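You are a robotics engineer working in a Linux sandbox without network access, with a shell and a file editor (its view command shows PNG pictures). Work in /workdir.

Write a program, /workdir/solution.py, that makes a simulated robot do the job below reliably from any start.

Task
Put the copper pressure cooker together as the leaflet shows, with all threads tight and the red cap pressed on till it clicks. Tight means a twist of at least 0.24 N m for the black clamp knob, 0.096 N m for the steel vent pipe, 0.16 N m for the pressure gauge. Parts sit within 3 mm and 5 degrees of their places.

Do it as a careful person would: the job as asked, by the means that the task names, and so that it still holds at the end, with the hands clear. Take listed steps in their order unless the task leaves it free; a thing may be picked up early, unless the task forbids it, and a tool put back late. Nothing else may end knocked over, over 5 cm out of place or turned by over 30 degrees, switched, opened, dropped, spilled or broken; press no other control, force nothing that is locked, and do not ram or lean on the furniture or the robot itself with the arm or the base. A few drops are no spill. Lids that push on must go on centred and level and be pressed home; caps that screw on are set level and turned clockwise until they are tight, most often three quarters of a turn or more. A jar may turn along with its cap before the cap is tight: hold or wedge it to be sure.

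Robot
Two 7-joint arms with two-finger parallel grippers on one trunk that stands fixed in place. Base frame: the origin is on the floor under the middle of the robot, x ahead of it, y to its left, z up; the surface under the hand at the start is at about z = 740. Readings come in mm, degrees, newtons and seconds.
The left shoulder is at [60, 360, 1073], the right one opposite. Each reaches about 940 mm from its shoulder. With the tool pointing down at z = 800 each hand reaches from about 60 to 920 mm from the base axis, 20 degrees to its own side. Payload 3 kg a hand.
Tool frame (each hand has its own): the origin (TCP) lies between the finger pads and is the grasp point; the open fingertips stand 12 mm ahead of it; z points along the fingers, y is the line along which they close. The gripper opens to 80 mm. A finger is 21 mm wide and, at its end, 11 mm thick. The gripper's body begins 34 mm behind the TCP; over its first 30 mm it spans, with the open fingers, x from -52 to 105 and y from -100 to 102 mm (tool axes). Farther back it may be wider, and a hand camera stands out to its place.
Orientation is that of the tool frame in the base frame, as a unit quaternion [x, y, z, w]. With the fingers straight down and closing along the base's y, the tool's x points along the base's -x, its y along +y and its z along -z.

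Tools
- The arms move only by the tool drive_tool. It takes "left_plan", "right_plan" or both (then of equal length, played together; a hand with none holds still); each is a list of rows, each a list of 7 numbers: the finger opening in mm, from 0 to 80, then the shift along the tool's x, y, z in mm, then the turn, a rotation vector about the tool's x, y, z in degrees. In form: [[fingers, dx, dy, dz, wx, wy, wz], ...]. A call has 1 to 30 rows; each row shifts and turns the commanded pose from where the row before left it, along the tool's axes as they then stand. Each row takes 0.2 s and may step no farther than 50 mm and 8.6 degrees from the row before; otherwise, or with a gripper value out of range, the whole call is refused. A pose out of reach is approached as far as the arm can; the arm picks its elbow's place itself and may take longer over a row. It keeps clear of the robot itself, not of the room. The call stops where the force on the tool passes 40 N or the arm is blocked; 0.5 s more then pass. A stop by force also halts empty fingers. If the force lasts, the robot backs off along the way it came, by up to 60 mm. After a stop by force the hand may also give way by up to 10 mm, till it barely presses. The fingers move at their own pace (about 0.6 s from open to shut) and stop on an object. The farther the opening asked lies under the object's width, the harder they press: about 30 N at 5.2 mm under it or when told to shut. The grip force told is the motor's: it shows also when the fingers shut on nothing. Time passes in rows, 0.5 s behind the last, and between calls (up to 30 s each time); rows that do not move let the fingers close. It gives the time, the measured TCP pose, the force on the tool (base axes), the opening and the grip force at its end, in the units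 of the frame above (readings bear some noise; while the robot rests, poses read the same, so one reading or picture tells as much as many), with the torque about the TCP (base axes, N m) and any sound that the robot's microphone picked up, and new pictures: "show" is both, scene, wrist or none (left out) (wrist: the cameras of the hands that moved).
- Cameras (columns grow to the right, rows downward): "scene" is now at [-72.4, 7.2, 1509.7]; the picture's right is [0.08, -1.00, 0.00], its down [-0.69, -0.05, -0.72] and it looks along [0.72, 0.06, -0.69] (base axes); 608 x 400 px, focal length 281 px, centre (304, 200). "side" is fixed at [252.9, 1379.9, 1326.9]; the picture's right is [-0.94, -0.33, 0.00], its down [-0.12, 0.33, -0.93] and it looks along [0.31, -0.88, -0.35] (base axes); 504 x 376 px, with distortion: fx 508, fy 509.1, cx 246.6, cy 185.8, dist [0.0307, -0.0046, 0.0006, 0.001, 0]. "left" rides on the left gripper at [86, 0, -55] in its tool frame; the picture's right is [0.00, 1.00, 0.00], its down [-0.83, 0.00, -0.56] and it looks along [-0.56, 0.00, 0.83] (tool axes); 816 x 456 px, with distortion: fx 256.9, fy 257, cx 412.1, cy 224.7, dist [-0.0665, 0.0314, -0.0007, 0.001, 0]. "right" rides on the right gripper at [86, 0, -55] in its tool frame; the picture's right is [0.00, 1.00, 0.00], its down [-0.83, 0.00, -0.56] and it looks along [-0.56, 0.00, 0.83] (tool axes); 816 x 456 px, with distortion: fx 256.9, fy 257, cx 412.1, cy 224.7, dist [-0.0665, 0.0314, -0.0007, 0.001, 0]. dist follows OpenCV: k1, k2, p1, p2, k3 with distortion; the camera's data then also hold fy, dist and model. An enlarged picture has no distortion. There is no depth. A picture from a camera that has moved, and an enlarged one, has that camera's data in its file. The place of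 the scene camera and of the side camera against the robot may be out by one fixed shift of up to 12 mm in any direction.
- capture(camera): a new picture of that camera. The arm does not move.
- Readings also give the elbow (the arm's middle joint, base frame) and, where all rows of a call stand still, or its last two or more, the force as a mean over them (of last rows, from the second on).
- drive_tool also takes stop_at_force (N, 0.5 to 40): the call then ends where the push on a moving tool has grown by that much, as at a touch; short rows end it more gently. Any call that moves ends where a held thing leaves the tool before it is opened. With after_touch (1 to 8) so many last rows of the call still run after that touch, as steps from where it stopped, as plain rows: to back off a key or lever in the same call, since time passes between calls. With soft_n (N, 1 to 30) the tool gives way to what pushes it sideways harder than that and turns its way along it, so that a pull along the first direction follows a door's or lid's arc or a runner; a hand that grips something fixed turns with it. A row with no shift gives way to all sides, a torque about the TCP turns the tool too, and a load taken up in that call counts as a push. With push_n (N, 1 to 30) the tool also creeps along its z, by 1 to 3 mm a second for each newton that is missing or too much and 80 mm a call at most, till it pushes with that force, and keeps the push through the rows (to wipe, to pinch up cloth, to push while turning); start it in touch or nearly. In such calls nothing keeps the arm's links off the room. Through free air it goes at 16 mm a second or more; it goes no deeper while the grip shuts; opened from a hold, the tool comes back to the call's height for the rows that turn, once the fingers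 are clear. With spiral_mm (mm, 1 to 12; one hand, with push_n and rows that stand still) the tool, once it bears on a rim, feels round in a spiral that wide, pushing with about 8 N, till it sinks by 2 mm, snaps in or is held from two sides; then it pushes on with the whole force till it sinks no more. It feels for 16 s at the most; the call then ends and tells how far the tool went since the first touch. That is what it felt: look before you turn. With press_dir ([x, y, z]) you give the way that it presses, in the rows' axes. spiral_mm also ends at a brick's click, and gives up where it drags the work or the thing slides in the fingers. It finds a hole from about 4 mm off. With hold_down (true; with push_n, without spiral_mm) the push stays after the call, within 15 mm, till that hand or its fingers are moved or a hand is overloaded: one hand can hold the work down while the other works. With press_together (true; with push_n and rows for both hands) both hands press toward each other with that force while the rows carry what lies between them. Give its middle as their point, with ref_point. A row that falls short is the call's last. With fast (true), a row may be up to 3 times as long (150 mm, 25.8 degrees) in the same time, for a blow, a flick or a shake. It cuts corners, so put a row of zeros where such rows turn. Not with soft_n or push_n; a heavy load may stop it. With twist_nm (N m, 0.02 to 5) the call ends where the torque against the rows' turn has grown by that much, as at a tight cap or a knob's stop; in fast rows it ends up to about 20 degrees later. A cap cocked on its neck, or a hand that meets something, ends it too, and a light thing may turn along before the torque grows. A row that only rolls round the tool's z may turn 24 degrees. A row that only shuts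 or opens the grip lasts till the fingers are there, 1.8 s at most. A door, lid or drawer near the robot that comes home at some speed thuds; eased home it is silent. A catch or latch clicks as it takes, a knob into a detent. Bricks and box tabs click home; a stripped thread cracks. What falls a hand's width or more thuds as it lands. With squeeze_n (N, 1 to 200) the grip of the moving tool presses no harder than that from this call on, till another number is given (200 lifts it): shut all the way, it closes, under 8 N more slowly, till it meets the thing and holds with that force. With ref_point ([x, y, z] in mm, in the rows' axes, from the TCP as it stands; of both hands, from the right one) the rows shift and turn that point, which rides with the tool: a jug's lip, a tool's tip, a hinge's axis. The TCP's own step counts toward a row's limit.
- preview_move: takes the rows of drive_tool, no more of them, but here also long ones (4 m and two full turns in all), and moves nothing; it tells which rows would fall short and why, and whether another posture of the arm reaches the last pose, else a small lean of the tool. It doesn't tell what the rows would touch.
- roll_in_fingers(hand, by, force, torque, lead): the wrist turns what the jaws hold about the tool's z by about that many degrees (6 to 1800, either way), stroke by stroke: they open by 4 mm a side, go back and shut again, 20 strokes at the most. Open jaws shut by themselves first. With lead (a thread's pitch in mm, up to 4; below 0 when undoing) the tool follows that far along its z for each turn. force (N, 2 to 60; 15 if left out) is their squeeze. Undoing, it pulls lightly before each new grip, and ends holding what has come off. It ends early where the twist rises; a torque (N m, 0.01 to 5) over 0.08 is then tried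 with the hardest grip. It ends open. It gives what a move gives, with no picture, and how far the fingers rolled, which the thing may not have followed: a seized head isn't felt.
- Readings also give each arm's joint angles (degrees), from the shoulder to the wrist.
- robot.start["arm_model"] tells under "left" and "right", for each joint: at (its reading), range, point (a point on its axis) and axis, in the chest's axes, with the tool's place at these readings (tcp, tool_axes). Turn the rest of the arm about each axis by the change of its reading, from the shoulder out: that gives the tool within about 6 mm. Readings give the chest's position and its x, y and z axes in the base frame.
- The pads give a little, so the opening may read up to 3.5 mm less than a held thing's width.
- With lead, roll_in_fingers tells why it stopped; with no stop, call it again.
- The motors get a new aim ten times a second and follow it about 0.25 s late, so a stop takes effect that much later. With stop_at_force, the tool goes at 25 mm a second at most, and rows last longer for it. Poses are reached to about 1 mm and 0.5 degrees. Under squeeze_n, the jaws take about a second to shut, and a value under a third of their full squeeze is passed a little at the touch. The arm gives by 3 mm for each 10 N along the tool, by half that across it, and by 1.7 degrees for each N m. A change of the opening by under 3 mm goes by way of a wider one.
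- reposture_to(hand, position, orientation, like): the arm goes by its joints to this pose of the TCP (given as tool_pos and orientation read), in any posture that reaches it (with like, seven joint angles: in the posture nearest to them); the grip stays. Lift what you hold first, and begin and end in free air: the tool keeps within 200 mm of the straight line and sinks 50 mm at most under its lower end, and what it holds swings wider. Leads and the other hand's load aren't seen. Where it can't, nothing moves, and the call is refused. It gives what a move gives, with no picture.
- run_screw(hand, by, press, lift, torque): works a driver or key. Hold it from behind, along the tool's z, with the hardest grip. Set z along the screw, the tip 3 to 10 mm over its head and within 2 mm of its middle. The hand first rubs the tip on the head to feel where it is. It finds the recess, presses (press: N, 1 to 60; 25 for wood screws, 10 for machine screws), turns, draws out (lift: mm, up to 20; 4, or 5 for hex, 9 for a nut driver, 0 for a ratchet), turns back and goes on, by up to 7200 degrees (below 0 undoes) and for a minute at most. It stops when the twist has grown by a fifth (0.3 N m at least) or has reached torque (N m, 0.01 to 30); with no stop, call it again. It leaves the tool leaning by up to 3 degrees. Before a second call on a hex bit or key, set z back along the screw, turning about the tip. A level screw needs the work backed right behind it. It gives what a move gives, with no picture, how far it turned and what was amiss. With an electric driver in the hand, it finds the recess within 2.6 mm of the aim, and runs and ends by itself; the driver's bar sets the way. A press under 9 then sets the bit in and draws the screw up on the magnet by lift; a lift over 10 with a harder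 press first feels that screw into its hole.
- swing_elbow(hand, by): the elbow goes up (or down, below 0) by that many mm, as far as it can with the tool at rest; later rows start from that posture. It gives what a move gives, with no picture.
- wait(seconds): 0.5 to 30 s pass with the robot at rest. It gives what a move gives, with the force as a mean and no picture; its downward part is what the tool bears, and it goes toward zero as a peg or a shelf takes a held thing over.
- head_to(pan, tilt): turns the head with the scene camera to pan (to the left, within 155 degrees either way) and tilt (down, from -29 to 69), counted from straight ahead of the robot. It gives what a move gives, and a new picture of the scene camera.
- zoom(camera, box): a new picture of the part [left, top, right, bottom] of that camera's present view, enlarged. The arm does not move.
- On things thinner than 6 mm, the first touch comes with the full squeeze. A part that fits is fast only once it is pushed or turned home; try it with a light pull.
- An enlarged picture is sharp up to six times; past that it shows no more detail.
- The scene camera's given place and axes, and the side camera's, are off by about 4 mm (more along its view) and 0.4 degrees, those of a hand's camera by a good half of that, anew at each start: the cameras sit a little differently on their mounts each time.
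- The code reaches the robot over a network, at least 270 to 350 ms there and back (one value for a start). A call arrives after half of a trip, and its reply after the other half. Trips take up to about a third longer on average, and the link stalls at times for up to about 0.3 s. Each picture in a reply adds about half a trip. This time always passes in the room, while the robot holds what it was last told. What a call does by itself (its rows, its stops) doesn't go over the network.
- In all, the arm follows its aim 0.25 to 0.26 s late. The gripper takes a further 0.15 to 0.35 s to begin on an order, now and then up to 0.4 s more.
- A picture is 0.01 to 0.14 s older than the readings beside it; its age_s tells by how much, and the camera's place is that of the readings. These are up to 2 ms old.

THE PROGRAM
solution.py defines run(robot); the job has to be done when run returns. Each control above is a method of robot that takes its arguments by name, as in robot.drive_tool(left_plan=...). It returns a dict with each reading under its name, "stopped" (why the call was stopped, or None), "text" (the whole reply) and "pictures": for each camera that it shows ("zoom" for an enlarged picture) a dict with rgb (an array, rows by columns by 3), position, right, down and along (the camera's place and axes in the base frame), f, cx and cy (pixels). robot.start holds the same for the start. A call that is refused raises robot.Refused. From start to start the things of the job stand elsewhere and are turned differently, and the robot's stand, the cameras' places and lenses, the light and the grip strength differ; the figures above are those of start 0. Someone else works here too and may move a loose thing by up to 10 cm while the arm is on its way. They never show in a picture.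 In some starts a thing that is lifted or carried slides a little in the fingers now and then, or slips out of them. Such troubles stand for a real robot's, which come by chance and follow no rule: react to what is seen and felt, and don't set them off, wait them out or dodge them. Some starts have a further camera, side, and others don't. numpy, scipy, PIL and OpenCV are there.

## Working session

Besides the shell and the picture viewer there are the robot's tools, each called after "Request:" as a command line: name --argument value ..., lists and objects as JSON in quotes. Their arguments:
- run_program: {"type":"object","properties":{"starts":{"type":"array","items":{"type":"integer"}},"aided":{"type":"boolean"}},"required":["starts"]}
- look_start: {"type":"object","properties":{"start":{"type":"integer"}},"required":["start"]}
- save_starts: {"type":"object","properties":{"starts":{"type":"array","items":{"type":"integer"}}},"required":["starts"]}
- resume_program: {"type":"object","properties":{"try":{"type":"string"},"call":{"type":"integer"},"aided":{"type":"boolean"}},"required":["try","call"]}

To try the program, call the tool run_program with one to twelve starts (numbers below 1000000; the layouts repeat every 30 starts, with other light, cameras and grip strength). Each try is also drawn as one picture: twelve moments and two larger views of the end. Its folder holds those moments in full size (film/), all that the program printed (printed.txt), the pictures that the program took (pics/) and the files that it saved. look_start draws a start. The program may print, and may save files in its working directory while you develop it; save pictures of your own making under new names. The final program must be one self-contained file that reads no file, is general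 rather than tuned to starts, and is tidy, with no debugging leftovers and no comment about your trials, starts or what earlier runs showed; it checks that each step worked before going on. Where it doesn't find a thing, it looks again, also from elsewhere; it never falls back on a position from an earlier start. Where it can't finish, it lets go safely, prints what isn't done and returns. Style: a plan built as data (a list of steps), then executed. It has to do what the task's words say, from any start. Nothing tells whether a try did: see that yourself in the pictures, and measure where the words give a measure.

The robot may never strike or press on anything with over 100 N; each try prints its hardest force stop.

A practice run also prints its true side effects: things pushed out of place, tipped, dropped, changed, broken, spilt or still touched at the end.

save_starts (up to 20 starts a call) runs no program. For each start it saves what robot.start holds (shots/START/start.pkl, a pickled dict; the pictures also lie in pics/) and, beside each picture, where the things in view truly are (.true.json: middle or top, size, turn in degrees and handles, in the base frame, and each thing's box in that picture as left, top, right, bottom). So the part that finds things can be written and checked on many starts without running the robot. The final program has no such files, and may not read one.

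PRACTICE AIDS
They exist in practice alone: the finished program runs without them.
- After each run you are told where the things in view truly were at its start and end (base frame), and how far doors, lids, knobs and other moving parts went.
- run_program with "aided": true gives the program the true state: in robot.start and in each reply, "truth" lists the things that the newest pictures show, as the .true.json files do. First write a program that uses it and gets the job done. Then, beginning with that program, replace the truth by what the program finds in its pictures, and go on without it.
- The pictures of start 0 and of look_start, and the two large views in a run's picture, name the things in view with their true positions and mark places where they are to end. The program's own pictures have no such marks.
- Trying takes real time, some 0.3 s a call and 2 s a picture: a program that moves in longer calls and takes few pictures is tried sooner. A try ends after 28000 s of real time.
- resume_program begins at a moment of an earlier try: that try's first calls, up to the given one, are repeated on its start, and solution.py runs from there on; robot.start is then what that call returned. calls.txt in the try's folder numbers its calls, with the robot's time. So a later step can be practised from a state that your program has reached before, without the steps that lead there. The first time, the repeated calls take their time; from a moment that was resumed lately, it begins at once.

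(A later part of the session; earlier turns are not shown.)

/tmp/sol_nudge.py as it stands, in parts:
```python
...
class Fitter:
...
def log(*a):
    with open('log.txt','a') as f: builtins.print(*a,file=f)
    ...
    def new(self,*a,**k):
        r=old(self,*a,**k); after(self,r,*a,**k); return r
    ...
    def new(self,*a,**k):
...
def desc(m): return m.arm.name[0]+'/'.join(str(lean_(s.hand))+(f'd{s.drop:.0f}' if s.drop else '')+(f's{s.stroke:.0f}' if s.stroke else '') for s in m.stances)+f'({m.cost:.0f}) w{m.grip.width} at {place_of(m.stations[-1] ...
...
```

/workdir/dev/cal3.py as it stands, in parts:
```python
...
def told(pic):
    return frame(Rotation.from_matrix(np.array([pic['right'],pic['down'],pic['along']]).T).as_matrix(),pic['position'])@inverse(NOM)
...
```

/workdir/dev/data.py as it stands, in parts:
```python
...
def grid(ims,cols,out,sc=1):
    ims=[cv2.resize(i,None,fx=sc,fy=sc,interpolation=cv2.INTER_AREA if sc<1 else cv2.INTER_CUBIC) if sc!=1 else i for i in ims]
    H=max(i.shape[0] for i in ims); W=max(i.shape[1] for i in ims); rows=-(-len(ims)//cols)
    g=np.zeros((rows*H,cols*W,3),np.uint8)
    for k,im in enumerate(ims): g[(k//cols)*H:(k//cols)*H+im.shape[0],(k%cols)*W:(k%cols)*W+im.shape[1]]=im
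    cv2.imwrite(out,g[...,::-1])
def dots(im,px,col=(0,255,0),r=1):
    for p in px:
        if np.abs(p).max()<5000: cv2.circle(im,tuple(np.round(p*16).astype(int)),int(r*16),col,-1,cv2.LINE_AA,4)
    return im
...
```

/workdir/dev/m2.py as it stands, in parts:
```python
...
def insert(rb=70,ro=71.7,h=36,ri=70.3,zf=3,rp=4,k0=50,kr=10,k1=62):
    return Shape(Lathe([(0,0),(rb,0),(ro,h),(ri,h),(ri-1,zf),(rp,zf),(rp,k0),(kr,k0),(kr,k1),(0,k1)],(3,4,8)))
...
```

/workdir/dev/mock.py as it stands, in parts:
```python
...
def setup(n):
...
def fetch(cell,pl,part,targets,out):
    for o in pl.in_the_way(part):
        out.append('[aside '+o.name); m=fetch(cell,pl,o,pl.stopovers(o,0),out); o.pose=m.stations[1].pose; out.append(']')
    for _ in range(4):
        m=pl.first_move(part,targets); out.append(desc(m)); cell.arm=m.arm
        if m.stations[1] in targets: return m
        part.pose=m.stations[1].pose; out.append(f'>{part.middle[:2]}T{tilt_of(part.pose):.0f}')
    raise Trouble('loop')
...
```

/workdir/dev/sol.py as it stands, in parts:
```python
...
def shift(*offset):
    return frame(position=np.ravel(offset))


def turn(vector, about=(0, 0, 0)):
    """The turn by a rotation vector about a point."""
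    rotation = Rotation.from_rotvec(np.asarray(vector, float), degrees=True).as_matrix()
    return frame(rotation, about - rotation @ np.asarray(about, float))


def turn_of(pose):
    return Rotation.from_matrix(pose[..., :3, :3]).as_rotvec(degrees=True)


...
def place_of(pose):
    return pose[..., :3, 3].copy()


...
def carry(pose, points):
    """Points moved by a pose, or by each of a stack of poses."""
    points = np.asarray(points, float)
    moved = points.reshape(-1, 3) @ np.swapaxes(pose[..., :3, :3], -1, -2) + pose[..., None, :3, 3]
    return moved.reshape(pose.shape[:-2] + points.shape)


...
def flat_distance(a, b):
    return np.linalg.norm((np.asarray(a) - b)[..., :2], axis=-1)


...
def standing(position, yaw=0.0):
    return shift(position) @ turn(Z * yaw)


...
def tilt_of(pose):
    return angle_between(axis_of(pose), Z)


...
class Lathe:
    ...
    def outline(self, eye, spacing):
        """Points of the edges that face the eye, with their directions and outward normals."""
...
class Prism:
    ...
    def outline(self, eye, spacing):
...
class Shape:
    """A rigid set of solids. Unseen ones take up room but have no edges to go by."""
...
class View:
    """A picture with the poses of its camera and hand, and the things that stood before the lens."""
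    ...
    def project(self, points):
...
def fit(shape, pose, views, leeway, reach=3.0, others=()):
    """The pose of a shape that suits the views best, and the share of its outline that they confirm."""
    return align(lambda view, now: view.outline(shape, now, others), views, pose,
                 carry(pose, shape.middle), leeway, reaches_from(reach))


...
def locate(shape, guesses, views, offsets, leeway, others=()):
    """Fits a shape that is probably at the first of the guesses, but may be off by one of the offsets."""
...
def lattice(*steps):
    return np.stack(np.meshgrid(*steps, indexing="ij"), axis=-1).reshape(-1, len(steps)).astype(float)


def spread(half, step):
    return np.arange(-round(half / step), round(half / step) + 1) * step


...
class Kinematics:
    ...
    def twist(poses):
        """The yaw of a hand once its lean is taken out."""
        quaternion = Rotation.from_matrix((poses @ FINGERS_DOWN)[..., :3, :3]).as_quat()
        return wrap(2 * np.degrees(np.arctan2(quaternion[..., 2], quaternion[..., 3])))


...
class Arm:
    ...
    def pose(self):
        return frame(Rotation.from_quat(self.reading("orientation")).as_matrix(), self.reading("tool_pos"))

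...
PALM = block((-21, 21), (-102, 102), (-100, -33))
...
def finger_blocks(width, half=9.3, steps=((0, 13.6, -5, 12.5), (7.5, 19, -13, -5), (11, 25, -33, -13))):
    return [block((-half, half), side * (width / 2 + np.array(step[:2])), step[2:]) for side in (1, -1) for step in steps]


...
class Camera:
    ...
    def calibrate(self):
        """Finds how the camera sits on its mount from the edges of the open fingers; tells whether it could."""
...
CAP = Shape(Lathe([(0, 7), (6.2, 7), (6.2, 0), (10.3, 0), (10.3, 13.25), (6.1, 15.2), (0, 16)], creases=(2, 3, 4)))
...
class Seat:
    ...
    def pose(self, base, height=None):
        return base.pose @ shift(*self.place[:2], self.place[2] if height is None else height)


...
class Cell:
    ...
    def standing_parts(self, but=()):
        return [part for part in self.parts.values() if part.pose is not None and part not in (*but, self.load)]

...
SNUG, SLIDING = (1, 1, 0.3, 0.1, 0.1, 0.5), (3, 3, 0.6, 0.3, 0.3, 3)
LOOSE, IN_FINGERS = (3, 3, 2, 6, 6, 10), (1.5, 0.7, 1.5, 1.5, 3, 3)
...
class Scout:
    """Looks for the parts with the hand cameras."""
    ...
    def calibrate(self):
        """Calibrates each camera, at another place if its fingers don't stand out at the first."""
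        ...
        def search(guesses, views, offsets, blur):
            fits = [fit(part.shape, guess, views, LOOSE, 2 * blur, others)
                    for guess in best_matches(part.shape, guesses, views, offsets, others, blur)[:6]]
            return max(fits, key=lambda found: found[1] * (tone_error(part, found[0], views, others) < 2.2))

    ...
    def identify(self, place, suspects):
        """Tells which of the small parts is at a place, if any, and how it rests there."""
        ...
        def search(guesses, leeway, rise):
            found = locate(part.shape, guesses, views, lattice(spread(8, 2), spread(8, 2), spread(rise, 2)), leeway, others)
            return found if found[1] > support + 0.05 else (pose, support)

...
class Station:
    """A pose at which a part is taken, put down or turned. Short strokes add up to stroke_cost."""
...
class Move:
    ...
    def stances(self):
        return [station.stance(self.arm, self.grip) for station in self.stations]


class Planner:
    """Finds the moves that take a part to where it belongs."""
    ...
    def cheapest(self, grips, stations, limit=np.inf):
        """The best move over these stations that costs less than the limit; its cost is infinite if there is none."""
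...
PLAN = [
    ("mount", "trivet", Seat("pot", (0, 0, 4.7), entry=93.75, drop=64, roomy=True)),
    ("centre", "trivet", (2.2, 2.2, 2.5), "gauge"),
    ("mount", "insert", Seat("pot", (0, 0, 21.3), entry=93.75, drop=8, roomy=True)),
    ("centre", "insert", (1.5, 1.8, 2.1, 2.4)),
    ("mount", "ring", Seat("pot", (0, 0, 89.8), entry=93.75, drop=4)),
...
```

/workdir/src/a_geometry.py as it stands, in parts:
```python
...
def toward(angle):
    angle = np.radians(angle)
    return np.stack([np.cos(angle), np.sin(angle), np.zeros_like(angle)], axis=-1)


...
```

```bash
cd /workdir/dev; cat data.py | head -30; cat > mock3.py <<'E'
import sys; sys.path.insert(0,'/workdir/dev')
from mock import *
def stage(n,upto,rng=None):
    cell=setup(n)
    if rng is not None:
        pot=cell.parts['pot']; pot.pose=shift(*rng.normal(0,2,2),0)@turn(Z*rng.normal(0,2),place_of(pot.pose))@pot.pose
        for p in cell.parts.values():
            if p.small: p.pose=shift(*rng.normal(0,0.4,3))@p.pose
    for action,name,*s in PLAN:
        if action!='mount': continue
        part=cell.parts[name]; seat=s[0]; base=cell.parts[seat.base]
        twins=[o for o in cell.standing_parts() if o.shape is part.shape and not o.base]
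        nr=min(twins,key=lambda t:flat_distance(t.middle,place_of(seat.pose(base)))); part.pose,nr.pose=nr.pose,part.pose
        if name==upto: return cell,part,seat
        part.pose=seat.pose(base); part.base,part.seat=base,seat
def trial(n,name,seed):
    cell,part,seat=stage(n,name,np.random.default_rng(seed) if seed else None); pl=Planner(cell); out=[]; t=time.process_time()
    try: fetch(cell,pl,part,[Station(cell,part,seat.pose(cell.parts[seat.base],seat.rest),seat.drop,3.0 if seat.thread else 0.0)],out)
    except Trouble as e: out.append('!!'+str(e))
    return ' '.join(out)+f' [{time.process_time()-t:.0f}s]'
if __name__=='__main__':
    for seed in range(int(sys.argv[3])): print(seed,trial(int(sys.argv[1]),sys.argv[2],seed),flush=True)
E
time python3 mock3.py 28 cap 6
```

```text
import sys,pickle; sys.path.insert(0,'/workdir/dev')
from sol import *
np.set_printoptions(precision=2, suppress=True, linewidth=200)
NOM=frame(Rotation.from_euler('xyz',[-34.2,0,90],degrees=True).as_matrix(),[85.6,0,-54.4])
MOUNTS=pickle.load(open('/workdir/dev/mounts.pkl','rb'))
def told(pic):
    return frame(Rotation.from_matrix(np.array([pic['right'],pic['down'],pic['along']]).T).as_matrix(),pic['position'])@inverse(NOM)
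def tools(E):
    d=np.median([np.r_[turn_of(e['pose']@inverse(told(e['pic']))),place_of(e['pose'])-place_of(told(e['pic']))] for e in E],0)
    for e in E:
        t=told(e['pic']); e['tool']=shift(d[3:])@turn(d[:3],place_of(t))@t
    return d
def load6(s):
    D=pickle.load(open(f'/workdir/runs/006_start{s}/log.pkl','rb'))
    for h in ('left','right'): tools([e for e in D['log'] if e['hand']==h])
    return D
def grid(ims,cols,out,sc=1):
    ims=[cv2.resize(i,None,fx=sc,fy=sc,interpolation=cv2.INTER_AREA if sc<1 else cv2.INTER_CUBIC) if sc!=1 else i for i in ims]
    H=max(i.shape[0] for i in ims); W=max(i.shape[1] for i in ims); rows=-(-len(ims)//cols)
    g=np.zeros((rows*H,cols*W,3),np.uint8)
    for k,im in enumerate(ims): g[(k//cols)*H:(k//cols)*H+im.shape[0],(k%cols)*W:(k%cols)*W+im.shape[1]]=im
    cv2.imwrite(out,g[...,::-1])
def dots(im,px,col=(0,255,0),r=1):
    for p in px:
        if np.abs(p).max()<5000: cv2.circle(im,tuple(np.round(p*16).astype(int)),int(r*16),col,-1,cv2.LINE_AA,4)
    return im
def load7(path='/workdir/runs/007_start0/log.pkl'):
    D=pickle.load(open(path,'rb')); out=[]
    for e in D['log']:
        v=View(dict(rgb=e['rgb'],f=e['focal'][0],fy=e['focal'][1],cx=e['c'][0]+.5,cy=e['c'][1]+.5),e['camera'],e['tool'],[(Shape(*finger_blocks(e['width']),block((-35,35),(-102,102),(-100,-34))),e['tool'])])
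0 r0/0(1) [1s]
1 r0/0(2) [1s]
2 r0/0(1) [1s]
3 r0/0(2) [1s]
4 r0/0(2) [1s]
5 r0/0(1) [0s]
real	0m7.077s
user	0m6.014s
sys	0m0.244s
```

```bash
cd /workdir/runs/047_start118; python3 - <<'E'
import json,glob,os,numpy as np
from PIL import Image
fs=sorted(glob.glob('pics/*.json'),key=lambda f:int(os.path.basename(f).split('_')[0]))
sel=[]
for f in fs:
    n=int(os.path.basename(f).split('_')[0]); d=json.load(open(f))
    if 'zoom' in f and (n<110 or 815<n<880):
        p=np.array(d['position']); a=np.array(d['along'])+np.array(d['right'])*(408-d['cx'])/d['f']+np.array(d['down'])*(228-d['cy'])/d['f']
        q=p+a*(760-p[2])/a[2]; print(n,q[:2].round(),end='; ')
E
```

```text
4 [987. 399.]; 5 [1009.  685.]; 6 [1010.  130.]; 10 [ 990. -401.]; 11 [ 994. -146.]; 12 [ 996. -667.]; 39 [704. 236.]; 42 [692. 230.]; 46 [637. 168.]; 50 [647. 167.]; 53 [657. 307.]; 55 [648. 307.]; 58 [589. -78.]; 61 [608. -80.]; 64 [ 597. -125.]; 66 [ 580. -123.]; 70 [555. 178.]; 72 [564. 178.]; 75 [839. 206.]; 77 [833. 205.]; 87 [868. 213.]; 90 [800. 201.]; 97 [798. 214.]; 99 [797. 220.]; 106 [804. 191.]; 108 [739.   9.]; 829 [606. -62.]; 831 [590. -55.]; 833 [594. -73.]; 835 [593. -73.]; 845 [622. -45.]; 848 [733.  27.]; 850 [782. 175.]; 853 [742.  43.]; 855 [765. 134.]; 864 [672.  28.]; 867 [772. -79.]; 870 [724.   7.]; 872 [731.  32.]; 
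```

```bash
cd /workdir/runs/047_start118; python3 - <<'E'
from PIL import Image
o=Image.new('RGB',(1632,912//1))
for k,n in enumerate((58,61,829,831)):
    o.paste(Image.open(f'pics/{n:03d}_zoom.png').resize((816,456)),((k%2)*816,(k//2)*456))
o.resize((1224,684)).save('/tmp/cap118.png')
E
cd /workdir; cat src/c_vision.py | sed -n 1,190p
```

```text
# ---------------------------------------------------------------------------------------------
# Pictures, and fitting shapes to their edges
# ---------------------------------------------------------------------------------------------

LOGARITHMS = np.log(np.arange(256, dtype=np.float32) + 20)
TONES_OF_COLOURS = np.array([[1 / 3, 1 / 3, 1 / 3], [2, -2, 0], [0, 2, -2]], np.float32)


def grain_of(tones, blur):
    """Per pixel, how clearly an edge runs there and in which way, as a vector of twice its angle."""
    across, down = (cv2.Sobel(tones, cv2.CV_32F, *order) * (blur / 8) for order in ((1, 0), (0, 1)))
    xx, yy, xy = (np.einsum("ijk,ijk->ij", a, b) for a, b in ((across, across), (down, down), (across, down)))
    grain = np.stack([xx - yy, 2 * xy], axis=-1) / (xx + yy + 0.03 ** 2)[..., None]
    return cv2.GaussianBlur(grain, (0, 0), 0.6 * blur)


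def half_octave(blur):
    return 2 ** (round(2 * np.log2(blur)) / 2)


class View:
    """A picture with the poses of its camera and hand, and the things that stood before the lens."""

    def __init__(self, picture, camera, tool=None, blinds=()):
        self.picture, self.camera, self.tool, self.blinds = picture, camera, tool, list(blinds)
        self.rgb, self.eye = picture["rgb"], place_of(camera)
        self.focal = np.array([picture["f"], picture.get("fy", picture["f"])])
        self.centre = np.array([picture["cx"], picture["cy"]]) - 0.5
        self.distortion = picture.get("dist", np.zeros(5))

    def seen_from_tool(self):
        """The same view with all its poses in the frame of the tool."""
        back = inverse(self.tool)
        return View(self.picture, back @ self.camera, np.eye(4), [(shape, back @ pose) for shape, pose in self.blinds])

    def project(self, points):
        local = self.camera[:3, :3].T @ (points - self.eye).reshape(-1, 3).T
        x, y = (local[:2] / local[2].clip(1e-3)).clip(-3, 3)
        if np.any(self.distortion):
            k1, k2, p1, p2, k3 = self.distortion
            square = x * x + y * y
            gain = 1 + square * (k1 + square * (k2 + square * k3))
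            x, y = x * gain + 2 * p1 * x * y + p2 * (square + 2 * x * x), y * gain + 2 * p2 * x * y + p1 * (square + 2 * y * y)
        pixels = np.stack([x * self.focal[0] + self.centre[0], y * self.focal[1] + self.centre[1]], -1)
        return pixels.reshape(*points.shape[:-1], 2)

    def pixel_size(self, points):
        return ((points - self.eye) @ axis_of(self.camera)).clip(1e-3) / self.focal[0]

    def frames(self, points, margin=3):
        pixels = self.project(points)
        return ((pixels > margin) & (pixels < np.array(self.rgb.shape[1::-1]) - 1 - margin)).all(axis=-1)

    def sees(self, points, others=()):
        seen = self.frames(points)
        for shape, pose in (*self.blinds, *others):
            if seen.any():
                back = inverse(pose)
                seen[seen] = ~shape.hides(carry(back, points[seen]), carry(back, self.eye))
        return seen

    @functools.lru_cache(12)
    def tones(self, blur):
        """The picture as log brightness and two log colour ratios, which shade changes little."""
        return cv2.GaussianBlur(cv2.transform(LOGARITHMS[self.rgb], TONES_OF_COLOURS), (0, 0), blur)

    @functools.lru_cache(4)
    def grain(self, blur):
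        return np.pad(grain_of(self.tones(0.6 * blur), blur)[3:-3, 3:-3], ((3, 3), (3, 3), (0, 0)))

    def sample(self, image, points):
        pixels = self.project(points).astype(np.float32)
        flat = pixels.reshape(-1, 2)
        flat = np.resize(flat, (-(-len(flat) // 1024), 1024, 2))
        values = cv2.remap(image, flat, None, cv2.INTER_LINEAR, borderMode=cv2.BORDER_REPLICATE)
        return values.reshape(-1, *image.shape[2:])[:pixels.size // 2].reshape(*pixels.shape[:-1], *image.shape[2:])

    def edges_near(self, points, directions, reach):
        """For each point of an outline: the way across it, how far along that an edge lies, and its weight."""
        across = unit(np.cross(points - self.eye, directions))
        pixel = self.pixel_size(points)
        step = np.maximum(reach / 8, 0.45 * pixel)
        steps = np.arange(-9, 10)
        probes = (points[:, None, None] + (step[:, None] * steps)[..., None, None] * across[:, None, None]
                  + (step[:, None] * [-2, 0, 2])[:, None, :, None] * directions[:, None, None])
        profile = self.sample(self.tones(half_octave(max(0.8 * np.median(step / pixel), 0.7))), probes).mean(axis=2)
        slope = np.linalg.norm(profile[:, 2:] - profile[:, :-2], axis=-1)
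        before, peak, after = slope[:, :-2], slope[:, 1:-1], slope[:, 2:]
        weight = peak ** 2 / (peak ** 2 + 0.06 ** 2)
        merit = ((peak > before) & (peak >= after)) * np.sqrt(peak) * weight * np.exp(-(steps[2:-2] / 7.0) ** 2)
        best = (np.arange(len(points)), merit.argmax(axis=1))
        fraction = 0.5 * (after - before)[best] / np.maximum((2 * peak - before - after)[best], 1e-6)
        return across, (steps[2:-2][best[1]] + fraction.clip(-0.5, 0.5)) * step, weight[best] * (merit[best] > 0)

    def match(self, points, directions, offsets, blur):
        """How well an outline lies on edges after each of these shifts; blur is in mm."""
        run = unit(self.project(points + 0.1 * directions) - self.project(points))
        wanted = np.c_[run[:, 1] ** 2 - run[:, 0] ** 2, -2 * run[:, 0] * run[:, 1]]
        grain = self.grain(half_octave(max(blur / np.median(self.pixel_size(points)), 1)))
        return np.concatenate([self.sample(grain, points + batch[:, None]).reshape(len(batch), -1) @ wanted.ravel()
                               for batch in np.array_split(offsets, len(offsets) // 1500 + 1)]) / len(points)

    def outline(self, shape, pose, others=(), spacing=None):
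        """The points of a shape's edges that this picture shows, with their directions."""
        pixel = np.linalg.norm(carry(pose, shape.middle) - self.eye) / self.focal[0]
        spacing = spacing or np.clip(shape.size / 45, 2 * pixel, 12 * pixel)
        points, directions, normals = shape.outline(carry(inverse(pose), self.eye), spacing,
                                                    lambda edge: self.frames(carry(pose, edge)))
        seen = self.sees(carry(pose, points + 0.3 * normals), others)
        points, directions = carry(pose, points[seen]), directions[seen] @ pose[:3, :3].T
        _, distinct = np.unique(np.floor(self.project(points) * pixel / (0.6 * spacing)) @ [1, 4096], return_index=True)
        return points[distinct], directions[distinct]


def align(outline, views, pose, centre, leeway, reaches):
    """Moves a pose till its outline lies on the views' edges.

    The leeway tells by how much the first guess may be off, along and about the base axes; each reach
    is one round that looks so far for edges. Gives the pose and the share of the outline that has an edge.
    """
    stiffness = 1 / np.array(leeway, float) ** 2
    total, support = np.zeros(6), 0.0
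    for reach in reaches:
        rows, offsets, weights, blurs = [], [], [], []
        for view in views:
            points, directions = outline(view, pose)
            if len(points) > 5:
                across, offset, weight = view.edges_near(points, directions, reach)
                rows.append(np.c_[across, np.radians(np.cross(points - centre, across))])
                offsets.append(offset)
                weights.append(weight)
                blurs.append(np.hypot(0.12, 0.5 * view.pixel_size(points)))
        if not rows:
            return pose, 0.0
        rows, offsets, weights, blurs = map(np.concatenate, (rows, offsets, weights, blurs))
        change = np.zeros(6)
        for width in (0.7, 0.5, 0.35, 0.25, 0.25):
            scale = np.maximum(blurs, width * reach)
            trust = weights / (1 + ((offsets - rows @ change) / scale) ** 2) ** 2 / (4 * scale ** 2)
            change = np.linalg.solve(rows.T @ (trust[:, None] * rows) + np.diag(stiffness),
                                     rows.T @ (trust * offsets) - stiffness * total)
        support = float(np.mean(weights * (np.abs(offsets - rows @ change) < 2.2 * blurs)))
        pose = shift(change[:3]) @ turn(change[3:], centre) @ pose
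        centre, total = centre + change[:3], total + change
    return pose, support


def reaches_from(first):
    return [*np.geomspace(first, 0.6, int(np.ceil(np.log(max(first, 0.7) / 0.6) / np.log(1.45))) + 1), 0.6]


def fit(shape, pose, views, leeway, reach=3.0, others=()):
    """The pose of a shape that suits the views best, and the share of its outline that they confirm."""
    return align(lambda view, now: view.outline(shape, now, others), views, pose,
                 carry(pose, shape.middle), leeway, reaches_from(reach))


def best_matches(shape, guesses, views, offsets, others=(), blur=1.1):
    """The guessed poses, each after the shift that suits the views best, the best of them first."""
    rated = []
    for pose in guesses:
        scores = np.zeros(len(offsets))
        for view in views:
            points, directions = view.outline(shape, pose, others, spacing=shape.size / 30)
            if len(points) > 5:
                scores += view.match(points, directions, offsets, blur)
        rated.append((scores.max(), shift(offsets[scores.argmax()]) @ pose))
    return [pose for _, pose in sorted(rated, key=lambda item: -item[0])]


def locate(shape, guesses, views, offsets, leeway, others=()):
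    """Fits a shape that is probably at the first of the guesses, but may be off by one of the offsets."""
    near = fit(shape, guesses[0], views, leeway, 2.5, others)
    match = best_matches(shape, guesses, views, offsets, others)[0]
    if np.abs(carry(match, shape.box) - carry(near[0], shape.box)).max() < 2 and near[1] > 0.5:
        return near
    far = fit(shape, match, views, leeway, 2.5, others)
    return far if far[1] > near[1] + 0.06 else near


def lattice(*steps):
    return np.stack(np.meshgrid(*steps, indexing="ij"), axis=-1).reshape(-1, len(steps)).astype(float)


def spread(half, step):
    return np.arange(-round(half / step), round(half / step) + 1) * step
```

View /tmp/cap118.png

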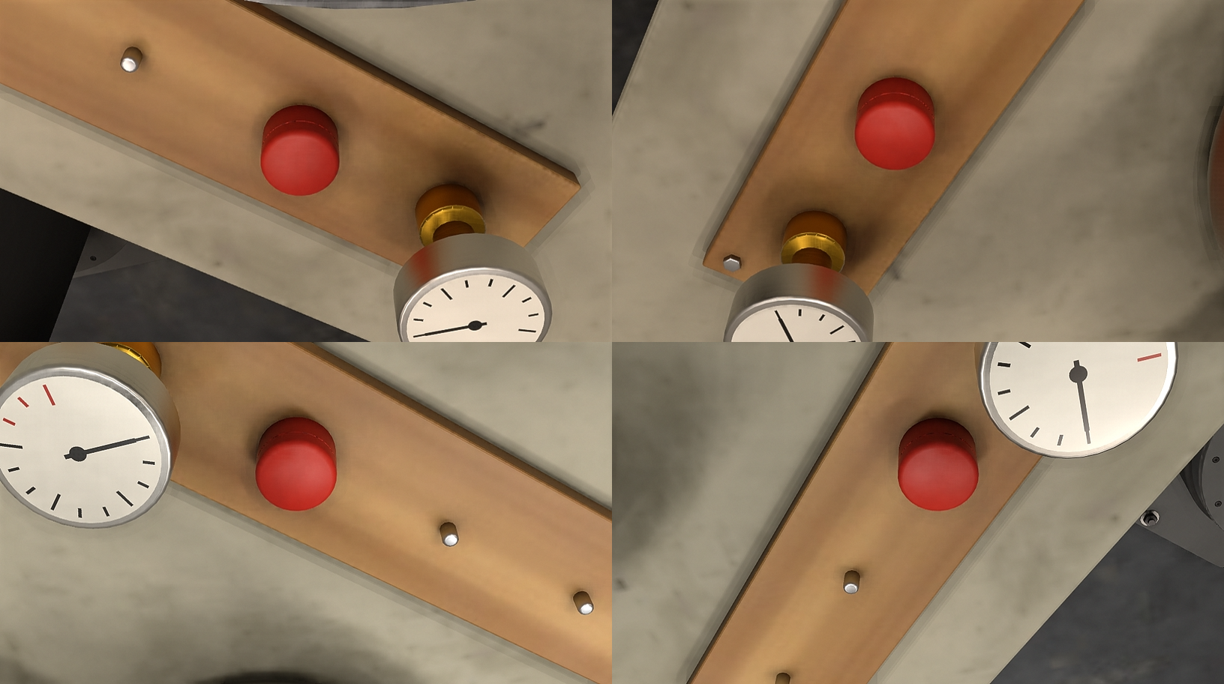

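```bash
cd /workdir/dev; cat > rpics.py <<'E'
import sys,json,glob,os; sys.path.insert(0,'/workdir/dev')
from mock import *
np.set_printoptions(precision=1)
def pic(run,n):
    f=glob.glob(f'/workdir/runs/{run}/pics/{n:03d}_*.json')[0]; d=json.load(open(f)); d['rgb']=cv2.imread(f[:-4]+'png')[...,::-1].copy(); return d
def calib(run,ns,cell,arm):
    cam=cell.cameras[arm]; it=iter(ns); cam.picture=lambda box=None:pic(run,next(it)); ok=cam.calibrate(); return cam.mount
def view(run,n,mount,width=80):
    p=pic(run,n); tool=told(p); return View(p,tool@mount,tool,[(Shape(*finger_blocks(width),PALM),tool)])
def pp(P): return 'None' if P is None else f"{place_of(P)} T{tilt_of(P):.1f}"
if __name__=='__main__':
    run='047_start118'; cell=setup(28); L=calib(run,(4,5,6),cell,cell.arms[0]); R_=calib(run,(10,11,12),cell,cell.arms[1]); print(place_of(L),place_of(R_))
    sc=Scout(cell); cap=cell.parts['cap']; true=cap.pose; print('true',pp(true))
    for ns in ((58,61),(829,831)):
      for M in (L,R_):
        V=[view(run,n,M) for n in ns]; sc.look_round=lambda *a,**k:V
        for g in (0,1):
            if g==0: gp=cell.parts['gauge'].pose; cell.parts['gauge'].pose=None
            else: cell.parts['gauge'].pose=gp
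            cap.pose=None
            sc.identify(np.array([596,-76,740.]),[p for p in cell.parts.values() if p.small and p.pose is None])
            print(ns,g,pp(cap.pose), pp(cell.parts['gauge'].pose), fit(CAP,cap.pose,V,[.05]*6,.7)[1] if cap.pose is not None else '', 'upright fit',[ (pp(a),round(b,2)) for a,b in [fit(CAP,true,V,LOOSE,3)]])
E
time python3 rpics.py
```

```text
[ 86.8  -2.  -51.3] [ 88.2   0.1 -54.3]
true [593. -71. 748.] T0.0
(58, 61) 0 [593.1 -70.5 747.8] T3.8 None 0.7540057301521301 upright fit [('[593.1 -70.6 747.8] T3.6', 0.76)]
(58, 61) 1 [593.1 -70.5 747.8] T3.8 [ 593. -121.  748.] T0.0 0.7540057301521301 upright fit [('[593.1 -70.6 747.8] T3.6', 0.76)]
(58, 61) 0 [595.7 -70.2 747. ] T3.2 None 0.47077521681785583 upright fit [('[595.  -68.9 748.9] T4.4', 0.56)]
(58, 61) 1 [595.7 -70.2 747. ] T3.2 [ 593. -121.  748.] T0.0 0.47077521681785583 upright fit [('[595.  -68.9 748.9] T4.4', 0.56)]
(829, 831) 0 [595.6 -73.3 746.8] T5.5 None 0.603836715221405 upright fit [('[594.8 -69.7 746.4] T5.6', 0.52)]
(829, 831) 1 [595.6 -73.3 746.8] T5.5 [ 593. -121.  748.] T0.0 0.603836715221405 upright fit [('[594.8 -69.7 746.4] T5.6', 0.52)]
(829, 831) 0 [593.  -71.7 749. ] T0.0 None 0.6908799409866333 upright fit [('[593.1 -71.7 749.1] T1.0', 0.73)]
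(829, 831) 1 [593.  -71.7 749. ] T0.0 [ 593. -121.  748.] T0.0 0.6908799409866333 upright fit [('[593.1 -71.7 749.1] T1.0', 0.73)]
real	0m25.893s
user	0m36.548s
sys	0m2.328s
```

```bash
cd /workdir/dev; cat > t118.py <<'E'
from rpics import *
run='047_start118'; cell=setup(28); L=calib(run,(4,5,6),cell,cell.arms[0])
sc=Scout(cell); cap=cell.parts['cap']; true=cap.pose; gp=cell.parts['gauge'].pose
V=[view(run,n,L) for n in (58,61)]; sc.look_round=lambda *a,**k:V
rng=np.random.default_rng(0); res=[]
for k in range(14):
    cap.pose=None; cell.parts['gauge'].pose=None
    place=np.array([598,-79,740.])+np.r_[rng.normal(0,3,2),0]
    sc.identify(place,[p for p in cell.parts.values() if p.small and p.pose is None]); print(place,pp(cap.pose),pp(cell.parts['gauge'].pose)); res.append(cap.pose)
V=[view(run,n,L) for n in (64,66)]
for k in range(5):
    cap.pose=res[0]; cell.parts['gauge'].pose=None
    place=np.array([589,-124,740.])+np.r_[rng.normal(0,3,2),0]
    sc.identify(place,[p for p in cell.parts.values() if p.small and p.pose is None]); print('G',place,pp(cell.parts['gauge'].pose))
from mock3 import stage
for P in (res[0],true@turn(Y*180,CAP.middle)):
    cell,part,seat=stage(28,'cap'); part.pose=P; out=[]; pl=Planner(cell)
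    try: fetch(cell,pl,part,[Station(cell,part,seat.pose(cell.parts[seat.base],seat.rest),seat.drop,0)],out)
    except Trouble as e: out.append('!!'+str(e))
    print(out)
E
time python3 t118.py; sed -n 745,756p ../runs/047_start118/calls.txt
```

```text
[598.4 -79.4 740. ] [593.1 -70.5 747.9] T3.8 None
[599.9 -78.7 740. ] [593.1 -70.5 747.8] T3.8 None
[596.4 -77.9 740. ] [593.1 -70.5 747.9] T3.8 None
[601.9 -76.2 740. ] [593.1 -70.5 747.8] T3.7 None
[595.9 -82.8 740. ] [593.1 -70.5 747.8] T3.8 None
[596.1 -78.9 740. ] [593.1 -70.5 747.9] T3.8 None
[591.  -79.7 740. ] [593.1 -70.5 747.9] T3.9 None
[594.3 -81.2 740. ] [593.1 -70.5 747.8] T3.8 None
[596.4 -79.9 740. ] [593.1 -70.5 747.8] T3.8 None
[599.2 -75.9 740. ] [593.1 -70.5 747.9] T3.8 None
[597.6 -74.9 740. ] [593.1 -70.5 747.9] T3.8 None
[596.  -77.9 740. ] [593.1 -70.5 747.9] T3.9 None
[600.7 -78.7 740. ] [593.1 -70.5 747.8] T3.8 None
[595.8 -81.8 740. ] [593.1 -70.5 747.9] T3.9 None
G [ 587.6 -123.3  740. ] [ 593.  -121.   747.7] T0.0
G [ 586.  -124.6  740. ] [ 593.  -120.9  747.7] T0.0
G [ 588.5 -122.4  740. ] [ 593.  -120.9  747.7] T0.0
G [ 589.6 -122.9  740. ] [ 593.  -120.9  747.7] T0.0
G [ 587.  -124.4  740. ] [ 592.9 -120.8  747.7] T0.0
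['!!no hand can move the cap from where it is']
['l35/55d10(28)', '>[666. 264.]T90', 'l15/15(12)', '>[666. 264.]T90', 'l25/65(14)']
745 1499.6 s drive_tool
746 1499.9 s zoom
747 1500.4 s capture
748 1506.0 s drive_tool
749 1506.3 s zoom
750 1506.8 s capture
751 1516.0 s drive_tool
752 1518.0 s drive_tool
753 1519.9 s drive_tool
754 1524.3 s drive_tool
755 1524.6 s capture
756 1527.2 s drive_tool
real	2m2.123s
user	3m18.216s
sys	0m5.894s
```

```bash
cd /workdir/dev; cat > t118b.py <<'E'
from rpics import *
from mock3 import stage
for way in (0,90,180,270):
  for tilt in (3.8,):
    cell,part,seat=stage(28,'cap'); part.pose=turn(toward(way)*tilt,place_of(part.pose))@part.pose; pl=Planner(cell)
    src=Station(cell,part,part.pose); tg=Station(cell,part,seat.pose(cell.parts[seat.base],seat.rest))
    m=pl.cheapest(part.grips,[src]); m2=pl.cheapest(part.grips,[tg]); m3=pl.cheapest(part.grips,[src,tg])
    print(way,tilt,[desc(x) if x.arm else None for x in (m,m2,m3)])
E
time python3 t118b.py; sed -n 1,138p ../src/a_geometry.py | grep -n "def levelled" -A8
```

```text
0 3.8 ['r6(3)', 'l0(0)', 'r6/8(3)']
90 3.8 ['r4(2)', 'l0(0)', 'r4/0(2)']
180 3.8 ['r4(2)', 'l0(0)', 'r4/0(2)']
270 3.8 ['r6(3)', 'l0(0)', 'r6/8(3)']
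129:def levelled(pose):
130-    return swing(axis_of(pose), Z, place_of(pose)) @ pose
131-
132-
133-FINGERS_DOWN = turn(Y * 180)
134-
135-
136-def hand_pose(position, yaw=0.0, lean=0.0):
137-    """Fingers down, the camera behind them as seen along yaw; lean tips the fingers away from it."""
real	0m4.876s
user	0m4.971s
sys	0m0.112s
```

```bash
cd /workdir/dev; cat > t118b.py <<'E'
from rpics import *
from mock3 import stage
for yaw in (0,2.5,5,7.5,10,12.5):
  out=[]
  for way,tilt in ((0,0),(0,3.8),(90,3.8),(180,3.8),(270,3.8)):
    cell,part,seat=stage(28,'cap'); part.pose=turn(toward(way)*tilt,place_of(part.pose))@part.pose@turn(Z*yaw); pl=Planner(cell)
    src=Station(cell,part,part.pose); m=pl.cheapest(part.grips,[src])
    out.append((desc(m),round(float(m.arm.kinematics.twist(m.stances[0].hand)))) if m.arm else None)
  print(yaw,out)
E
time python3 t118b.py
```

```text
0 [('r0(1)', 45), ('r6(3)', 45), ('r4(2)', 45), ('r4(2)', 45), ('r6(3)', 45)]
2.5 [('r0(1)', 48), ('r6(4)', 48), ('r4(1)', 48), ('r4(1)', 48), ('r4(2)', 48)]
5 [('r0(1)', 50), ('r4(2)', 50), ('r4(3)', 50), ('r4(3)', 50), ('r4(2)', 50)]
7.5 [('r0(2)', 52), ('r4(2)', 52), None, ('r5(3)', 53), ('r4(1)', 52)]
10 [('r8(3)', 40), ('r4(2)', 55), None, ('r5(3)', 55), ('r4(3)', 55)]
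12.5 [('r8(3)', 42), ('r6(3)', 43), ('r4(2)', 42), ('r4(2)', 42), ('r6(3)', 42)]
real	0m31.076s
user	0m30.425s
sys	0m0.386s
```

```bash
cd /workdir; python3 - <<'E'
import re,glob,numpy as np,collections
D=collections.defaultdict(list)
for f in sorted(glob.glob('runs/0[34]*/log.txt')):
    for l in open(f):
        m=re.search(r'INSPECTED ([a-z ]+) \[([^\]]+)\] \[([^\]]+)\](.*)',l)
        if m:
            a=np.array(m[2].split(),float); r=np.array(m[3].split(),float); t=re.search(r'TRUE [a-z ]+ \[[^\]]*\] y\S+ T(\S+)',m[4])
            D[m[1]].append((np.linalg.norm(a),np.linalg.norm(r),float(t[1]) if t else np.nan))
for k,v in D.items():
    v=np.array(v); print(k,len(v),'miss',np.percentile(v[:,0],[50,90,100]).round(1),'angle',np.percentile(v[:,1],[50,75,90,97,100]).round(1),'true tilt',np.nanpercentile(v[:,2],[50,90,100]).round(1))
E
grep -h "TROUBLE" runs/03[6-9]*/log.txt runs/04*/log.txt | sed 's/.*TROUBLE //' | sed 's/[0-9.]\+/N/g' | sort | uniq -c | sort -rn | head -40
```

```text
trivet 74 miss [1.3 2.  3.1] angle [0.5 0.6 0.9 1.5 2.1] true tilt [0. 0. 0.]
insert 79 miss [0.7 1.4 2.3] angle [0.3 0.4 0.5 0.7 0.7] true tilt [0. 0. 0.]
ring 54 miss [0.8 1.2 1.7] angle [0.3 0.4 0.5 0.6 0.8] true tilt [0. 0. 0.]
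lid 46 miss [1.  1.4 2.2] angle [0.3 0.4 0.5 0.6 0.7] true tilt [0. 0. 0.]
first knob 178 miss [0.8 1.6 3.3] angle [0.1 0.2 0.4 0.7 1. ] true tilt [0. 0. 0.]
second knob 132 miss [0.9 1.6 2.8] angle [0.2 0.4 0.6 1.1 1.7] true tilt [0. 0. 0.]
vent pipe 86 miss [0.3 0.6 1.2] angle [0.2 0.3 0.4 0.9 1.1] true tilt [0. 0. 0.]
cap 84 miss [1.1 2.3 2.5] angle [0.2 0.3 2.1 3.8 4.7] true tilt [0. 0. 0.]
gauge 84 miss [0.4 0.6 0.9] angle [0.1 0.2 0.3 0.6 0.7] true tilt [0. 0. 0.]
weight 37 miss [0.8 1.1 1.8] angle [0.3 0.3 0.4 0.4 0.5] true tilt [0. 1. 2.]
      8 no hand can move the gauge from where it is
      5 the left hand was stopped on its way
      5 no hand can move the trivet from where it is
      4 the gauge met something in the pot
      3 the vent pipe is not where it was
      3 forced slip
      2 the trivet is not where it was
      2 the right hand was stopped on its way
      1 the trivet does not come up
      1 the second knob does not go down onto its seat
      1 the insert is not where it was
```

```bash
cd /workdir/runs/047_start111; tail -100 calls.txt | awk '{printf "%s:%s:%s ", $1, $2, substr($4,1,2)}'; echo; ls pics/*.png | sed 's/pics\///' | sort -n | tail -48 | tr '\n' ' '
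```

```text
823:1749.8:dr 824:1751.2:dr 825:1753.2:dr 826:1756.6:dr 827:1757.0:zo 828:1757.4:ca 829:1761.0:dr 830:1761.3:zo 831:1761.8:ca 832:1767.7:sw 833:1771.3:dr 834:1772.7:dr 835:1773.0:zo 836:1777.5:dr 837:1777.9:zo 838:1781.0:dr 839:1783.2:dr 840:1784.9:dr 841:1787.2:dr 842:1787.5:zo 843:1789.8:dr 844:1793.2:dr 845:1793.5:zo 846:1794.0:ca 847:1796.3:zo 848:1799.2:dr 849:1799.5:zo 850:1800.0:ca 851:1803.6:zo 852:1805.8:dr 853:1808.4:dr 854:1813.1:dr 855:1814.5:dr 856:1816.2:dr 857:1818.2:dr 858:1821.7:dr 859:1822.0:zo 860:1822.5:ca 861:1828.4:dr 862:1828.7:zo 863:1829.1:ca 864:1834.5:dr 865:1836.5:dr 866:1837.9:sw 867:1840.7:dr 868:1845.7:dr 869:1846.0:ca 870:1848.7:dr 871:1849.0:ca 872:1852.2:dr 873:1852.7:ca 874:1854.5:dr 875:1856.3:dr 876:1856.7:ca 877:1860.3:dr 878:1862.8:dr 879:1863.1:ca 880:1865.7:dr 881:1866.0:ca 882:1869.2:dr 883:1869.5:ca 884:1871.2:dr 885:1873.2:dr 886:1873.5:ca 887:1882.6:dr 888:1883.0:zo 889:1887.2:dr 890:1887.5:zo 891:1890.7:dr 892:1892.0:dr 893:1893.2:dr 894:1894.5:dr 895:1895.7:dr 896:1897.9:dr 897:1899.2:dr 898:1900.6:dr 899:1902.9:dr 900:1903.2:zo 901:1905.3:sw 902:1907.1:dr 903:1907.5:zo 904:1908.0:ca 905:1910.9:zo 906:1913.8:dr 907:1914.1:zo 908:1914.6:ca 909:1917.7:zo 910:1919.9:dr 911:1921.1:dr 912:1926.1:dr 913:1927.5:dr 914:1929.5:dr 915:1934.0:dr 916:1934.3:zo 917:1934.8:ca 918:1939.0:dr 919:1939.3:zo 920:1939.8:ca 921:1945.8:dr 922:1949.4:dr 
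807_zoom.png 810_zoom.png 811_right.png 812_zoom.png 821_zoom.png 822_right.png 824_zoom.png 825_right.png 828_zoom.png 830_zoom.png 883_zoom.png 884_right.png 886_zoom.png 887_right.png 891_zoom.png 893_zoom.png 898_zoom.png 901_zoom.png 902_right.png 903_zoom.png 905_zoom.png 906_right.png 907_zoom.png 915_zoom.png 916_right.png 918_zoom.png 919_right.png 925_right.png 927_right.png 930_right.png 933_right.png 936_left.png 938_left.png 940_left.png 943_left.png 945_zoom.png 947_zoom.png 957_zoom.png 960_zoom.png 961_left.png 962_zoom.png 964_zoom.png 965_left.png 966_zoom.png 973_zoom.png 974_left.png 976_zoom.png 977_left.png 
```

```bash
cd /workdir/runs/047_start111; python3 - <<'E'
from PIL import Image
o=Image.new('RGB',(816*3,912))
for k,n in enumerate((907,915,918,947,973,976)):
    o.paste(Image.open(f'pics/{n:03d}_zoom.png').resize((816,456)),((k%3)*816,(k//3)*456))
o.resize((1500,559)).save('/tmp/w111.png')
E
```

```text
(no output)
```

View /tmp/w111.png

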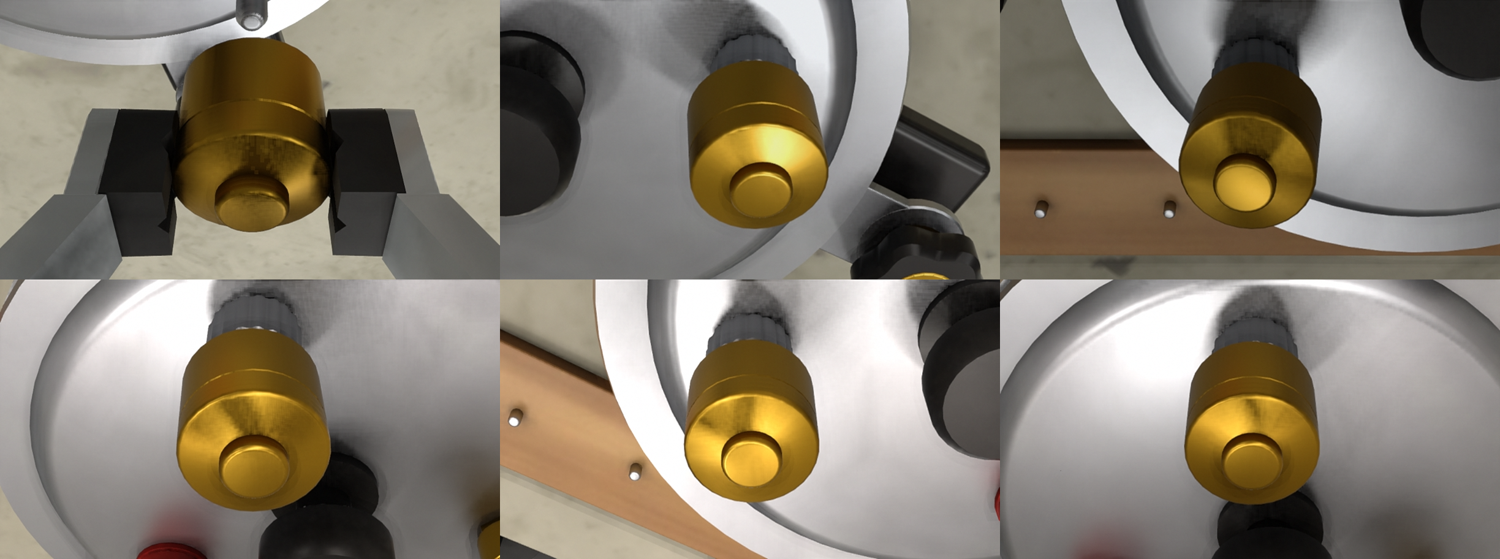

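```bash
cd /workdir; grep -H "INSPECTED cap" runs/0[34]*/log.txt | python3 -c "
import sys,re,numpy as np
for l in sys.stdin:
    m=re.search(r'runs/(\S+)/log.txt:\[(\d+)s c(\d+).*INSPECTED cap \[([^\]]+)\] \[([^\]]+)\]',l)
    r=np.array(m[5].split(),float)
    if np.linalg.norm(r)>1.5: print(m[1],m[2],m[3],m[4],r)
"; cd runs/047_start119; grep -E "capture" calls.txt | awk '$2>1400{printf "%s:%s ", $1, $2}'; python3 - <<'E'
import json,glob,os,numpy as np
fs=sorted(glob.glob('pics/*.json'),key=lambda f:int(os.path.basename(f).split('_')[0]))
print()
for f in fs:
    n=int(os.path.basename(f).split('_')[0]); d=json.load(open(f))
    if 'zoom' in f and (n<14 or 740<n<880):
        p=np.array(d['position']); a=np.array(d['along'])+np.array(d['right'])*(408-d['cx'])/d['f']+np.array(d['down'])*(228-d['cy'])/d['f']
        q=p+a*(862-p[2])/a[2]; print(n,q[:2].round(),round(p[2]),end='; ')
E
```

```text
030_start19 1556 726  0.1  0.1 -2.4 [-0.5  1.9  0. ]
030_start34 1518 693 -0.1  0.1 -2.1 [-2.8 -3.8 -0. ]
030_start34 1563 713  0.2  0.2 -0.8 [4.2 0.1 0. ]
030_start35 1733 777  0.2  0.1 -2.2 [-1.7 -2.7 -0. ]
030_start36 1752 758  0.   0.  -2.3 [-2.1 -1.4 -0. ]
032_start38 2234 968  0.1  0.2 -0.6 [-1.8 -2.   0. ]
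033_start29 1506 691  0.3  0.3 -2.3 [-2.5 -2.3 -0. ]
038_start80 1372 633  0.1  0.3 -2.3 [-1.2  1.8  0. ]
041_start60 1587 742 -0.4  0.1 -2.5 [-1.3 -4.4  0. ]
041_start65 1664 772  0.6  0.1 -0.4 [-1.5 -2.6  0. ]
608:1404.3 695:1564.3 698:1570.9 711:1597.8 715:1604.2 725:1625.7 728:1632.4 744:1669.0 747:1675.8 752:1690.5 755:1694.5 758:1698.9 761:1702.8 764:1709.5 766:1712.3 768:1715.5 771:1719.4 788:1760.2 791:1766.5 812:1812.2 816:1818.7 830:1844.6 833:1849.6 889:1955.3 893:1962.0 907:1989.6 911:1996.5 923:2018.7 926:2024.7 
4 [829. 399.] 1053; 5 [808. 566.] 1053; 6 [807. 230.] 1053; 10 [ 836. -401.] 1055; 11 [ 835. -233.] 1055; 12 [ 833. -574.] 1055; 747 [710. 183.] 1022; 750 [715. 189.] 1022; 754 [585.  32.] 922; 756 [609.  56.] 856; 762 [621.  69.] 843; 764 [709. 110.] 981; 766 [727.  34.] 981; 768 [709. 113.] 948; 770 [716.  75.] 948; 778 [705. 101.] 1013; 781 [716.  99.] 1013; 785 [709. 104.] 1054; 787 [709. 105.] 999; 797 [704. 104.] 1013; 801 [718. 102.] 1013; 828 [713.  97.] 1041; 830 [713.  99.] 981; 842 [710.  98.] 989; 846 [713.  98.] 990; 854 [594.  62.] 953; 856 [594.  87.] 889; 864 [594.  92.] 874; 867 [783. 145.] 1009; 869 [881.  90.] 1009; 871 [782. 145.] 977; 873 [844. 109.] 977; 
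```

```bash
cd /workdir/dev; cat > t119.py <<'E'
from rpics import *
run='047_start119'; cell=setup(29); L=calib(run,(4,5,6),cell,cell.arms[0]); R_=calib(run,(10,11,12),cell,cell.arms[1])
true=standing(np.array([709,102,854.]))
ims=[]
for ns in ((778,781),(797,801),(842,846),(797,801,842,846),(778,781,797,801)):
    V=[]
    for n in ns:
        nm=[os.path.basename(f) for f in glob.glob(f'/workdir/runs/{run}/pics/{n+1:03d}_*.png')][0]
        V.append(view(run,n,L if 'left' in nm else R_))
    g=locate(CAP,[true],V,lattice(spread(8,2),spread(8,2),spread(4,2)),SLIDING)
    g2=fit(CAP,g[0],V,(3,3,2,.3,.3,3),1.5)
    a=fit(CAP,g[0],V,LOOSE,2.5)
    print(ns,nm,pp(g[0]),round(g[1],2),'|',pp(g2[0]),round(g2[1],2),'|',pp(a[0]),turn_of(a[0]),round(a[1],2))
    if len(ns)==2:
        for v in V:
            im=np.ascontiguousarray(v.rgb.copy()); dots(im,v.project(v.outline(CAP,g2[0])[0]),(0,255,0),0.8); c=v.project(carry(g2[0],CAP.middle)).astype(int); ims.append(im[max(c[1]-130,0):c[1]+130,max(c[0]-130,0):c[0]+130])
grid(ims,3,'/tmp/c119.png',1.8)
E
python3 t119.py
```

```text
(778, 781) 782_left.png [708.5  99.4 854. ] T0.0 0.56 | [708.7  99.3 853.4] T0.1 0.52 | [708.8  98.9 853. ] T4.0 [-0.2  4.  -0. ] 0.63
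(797, 801) 802_left.png [710.7  98.4 850. ] T0.1 0.55 | [710.9  98.4 850.2] T0.1 0.57 | [710.7  99.3 851.1] T5.1 [ 5.1 -0.5  0. ] 0.61
(842, 846) 847_right.png [711.4  98.5 854.5] T0.1 0.71 | [711.4  98.5 854.9] T0.1 0.69 | [711.4  98.6 854.8] T1.8 [ 1.8 -0.2  0. ] 0.75
(797, 801, 842, 846) 847_right.png [711.3  98.6 851.5] T0.0 0.49 | [711.3  98.6 850.9] T0.1 0.48 | [712.   98.3 852. ] T4.7 [-1.7 -4.4 -0. ] 0.55
(778, 781, 797, 801) 802_left.png [708.5  99.3 853.8] T0.1 0.55 | [709.   99.  853.4] T0.2 0.56 | [708.7  98.8 853. ] T4.2 [-0.2  4.2 -0. ] 0.6
```

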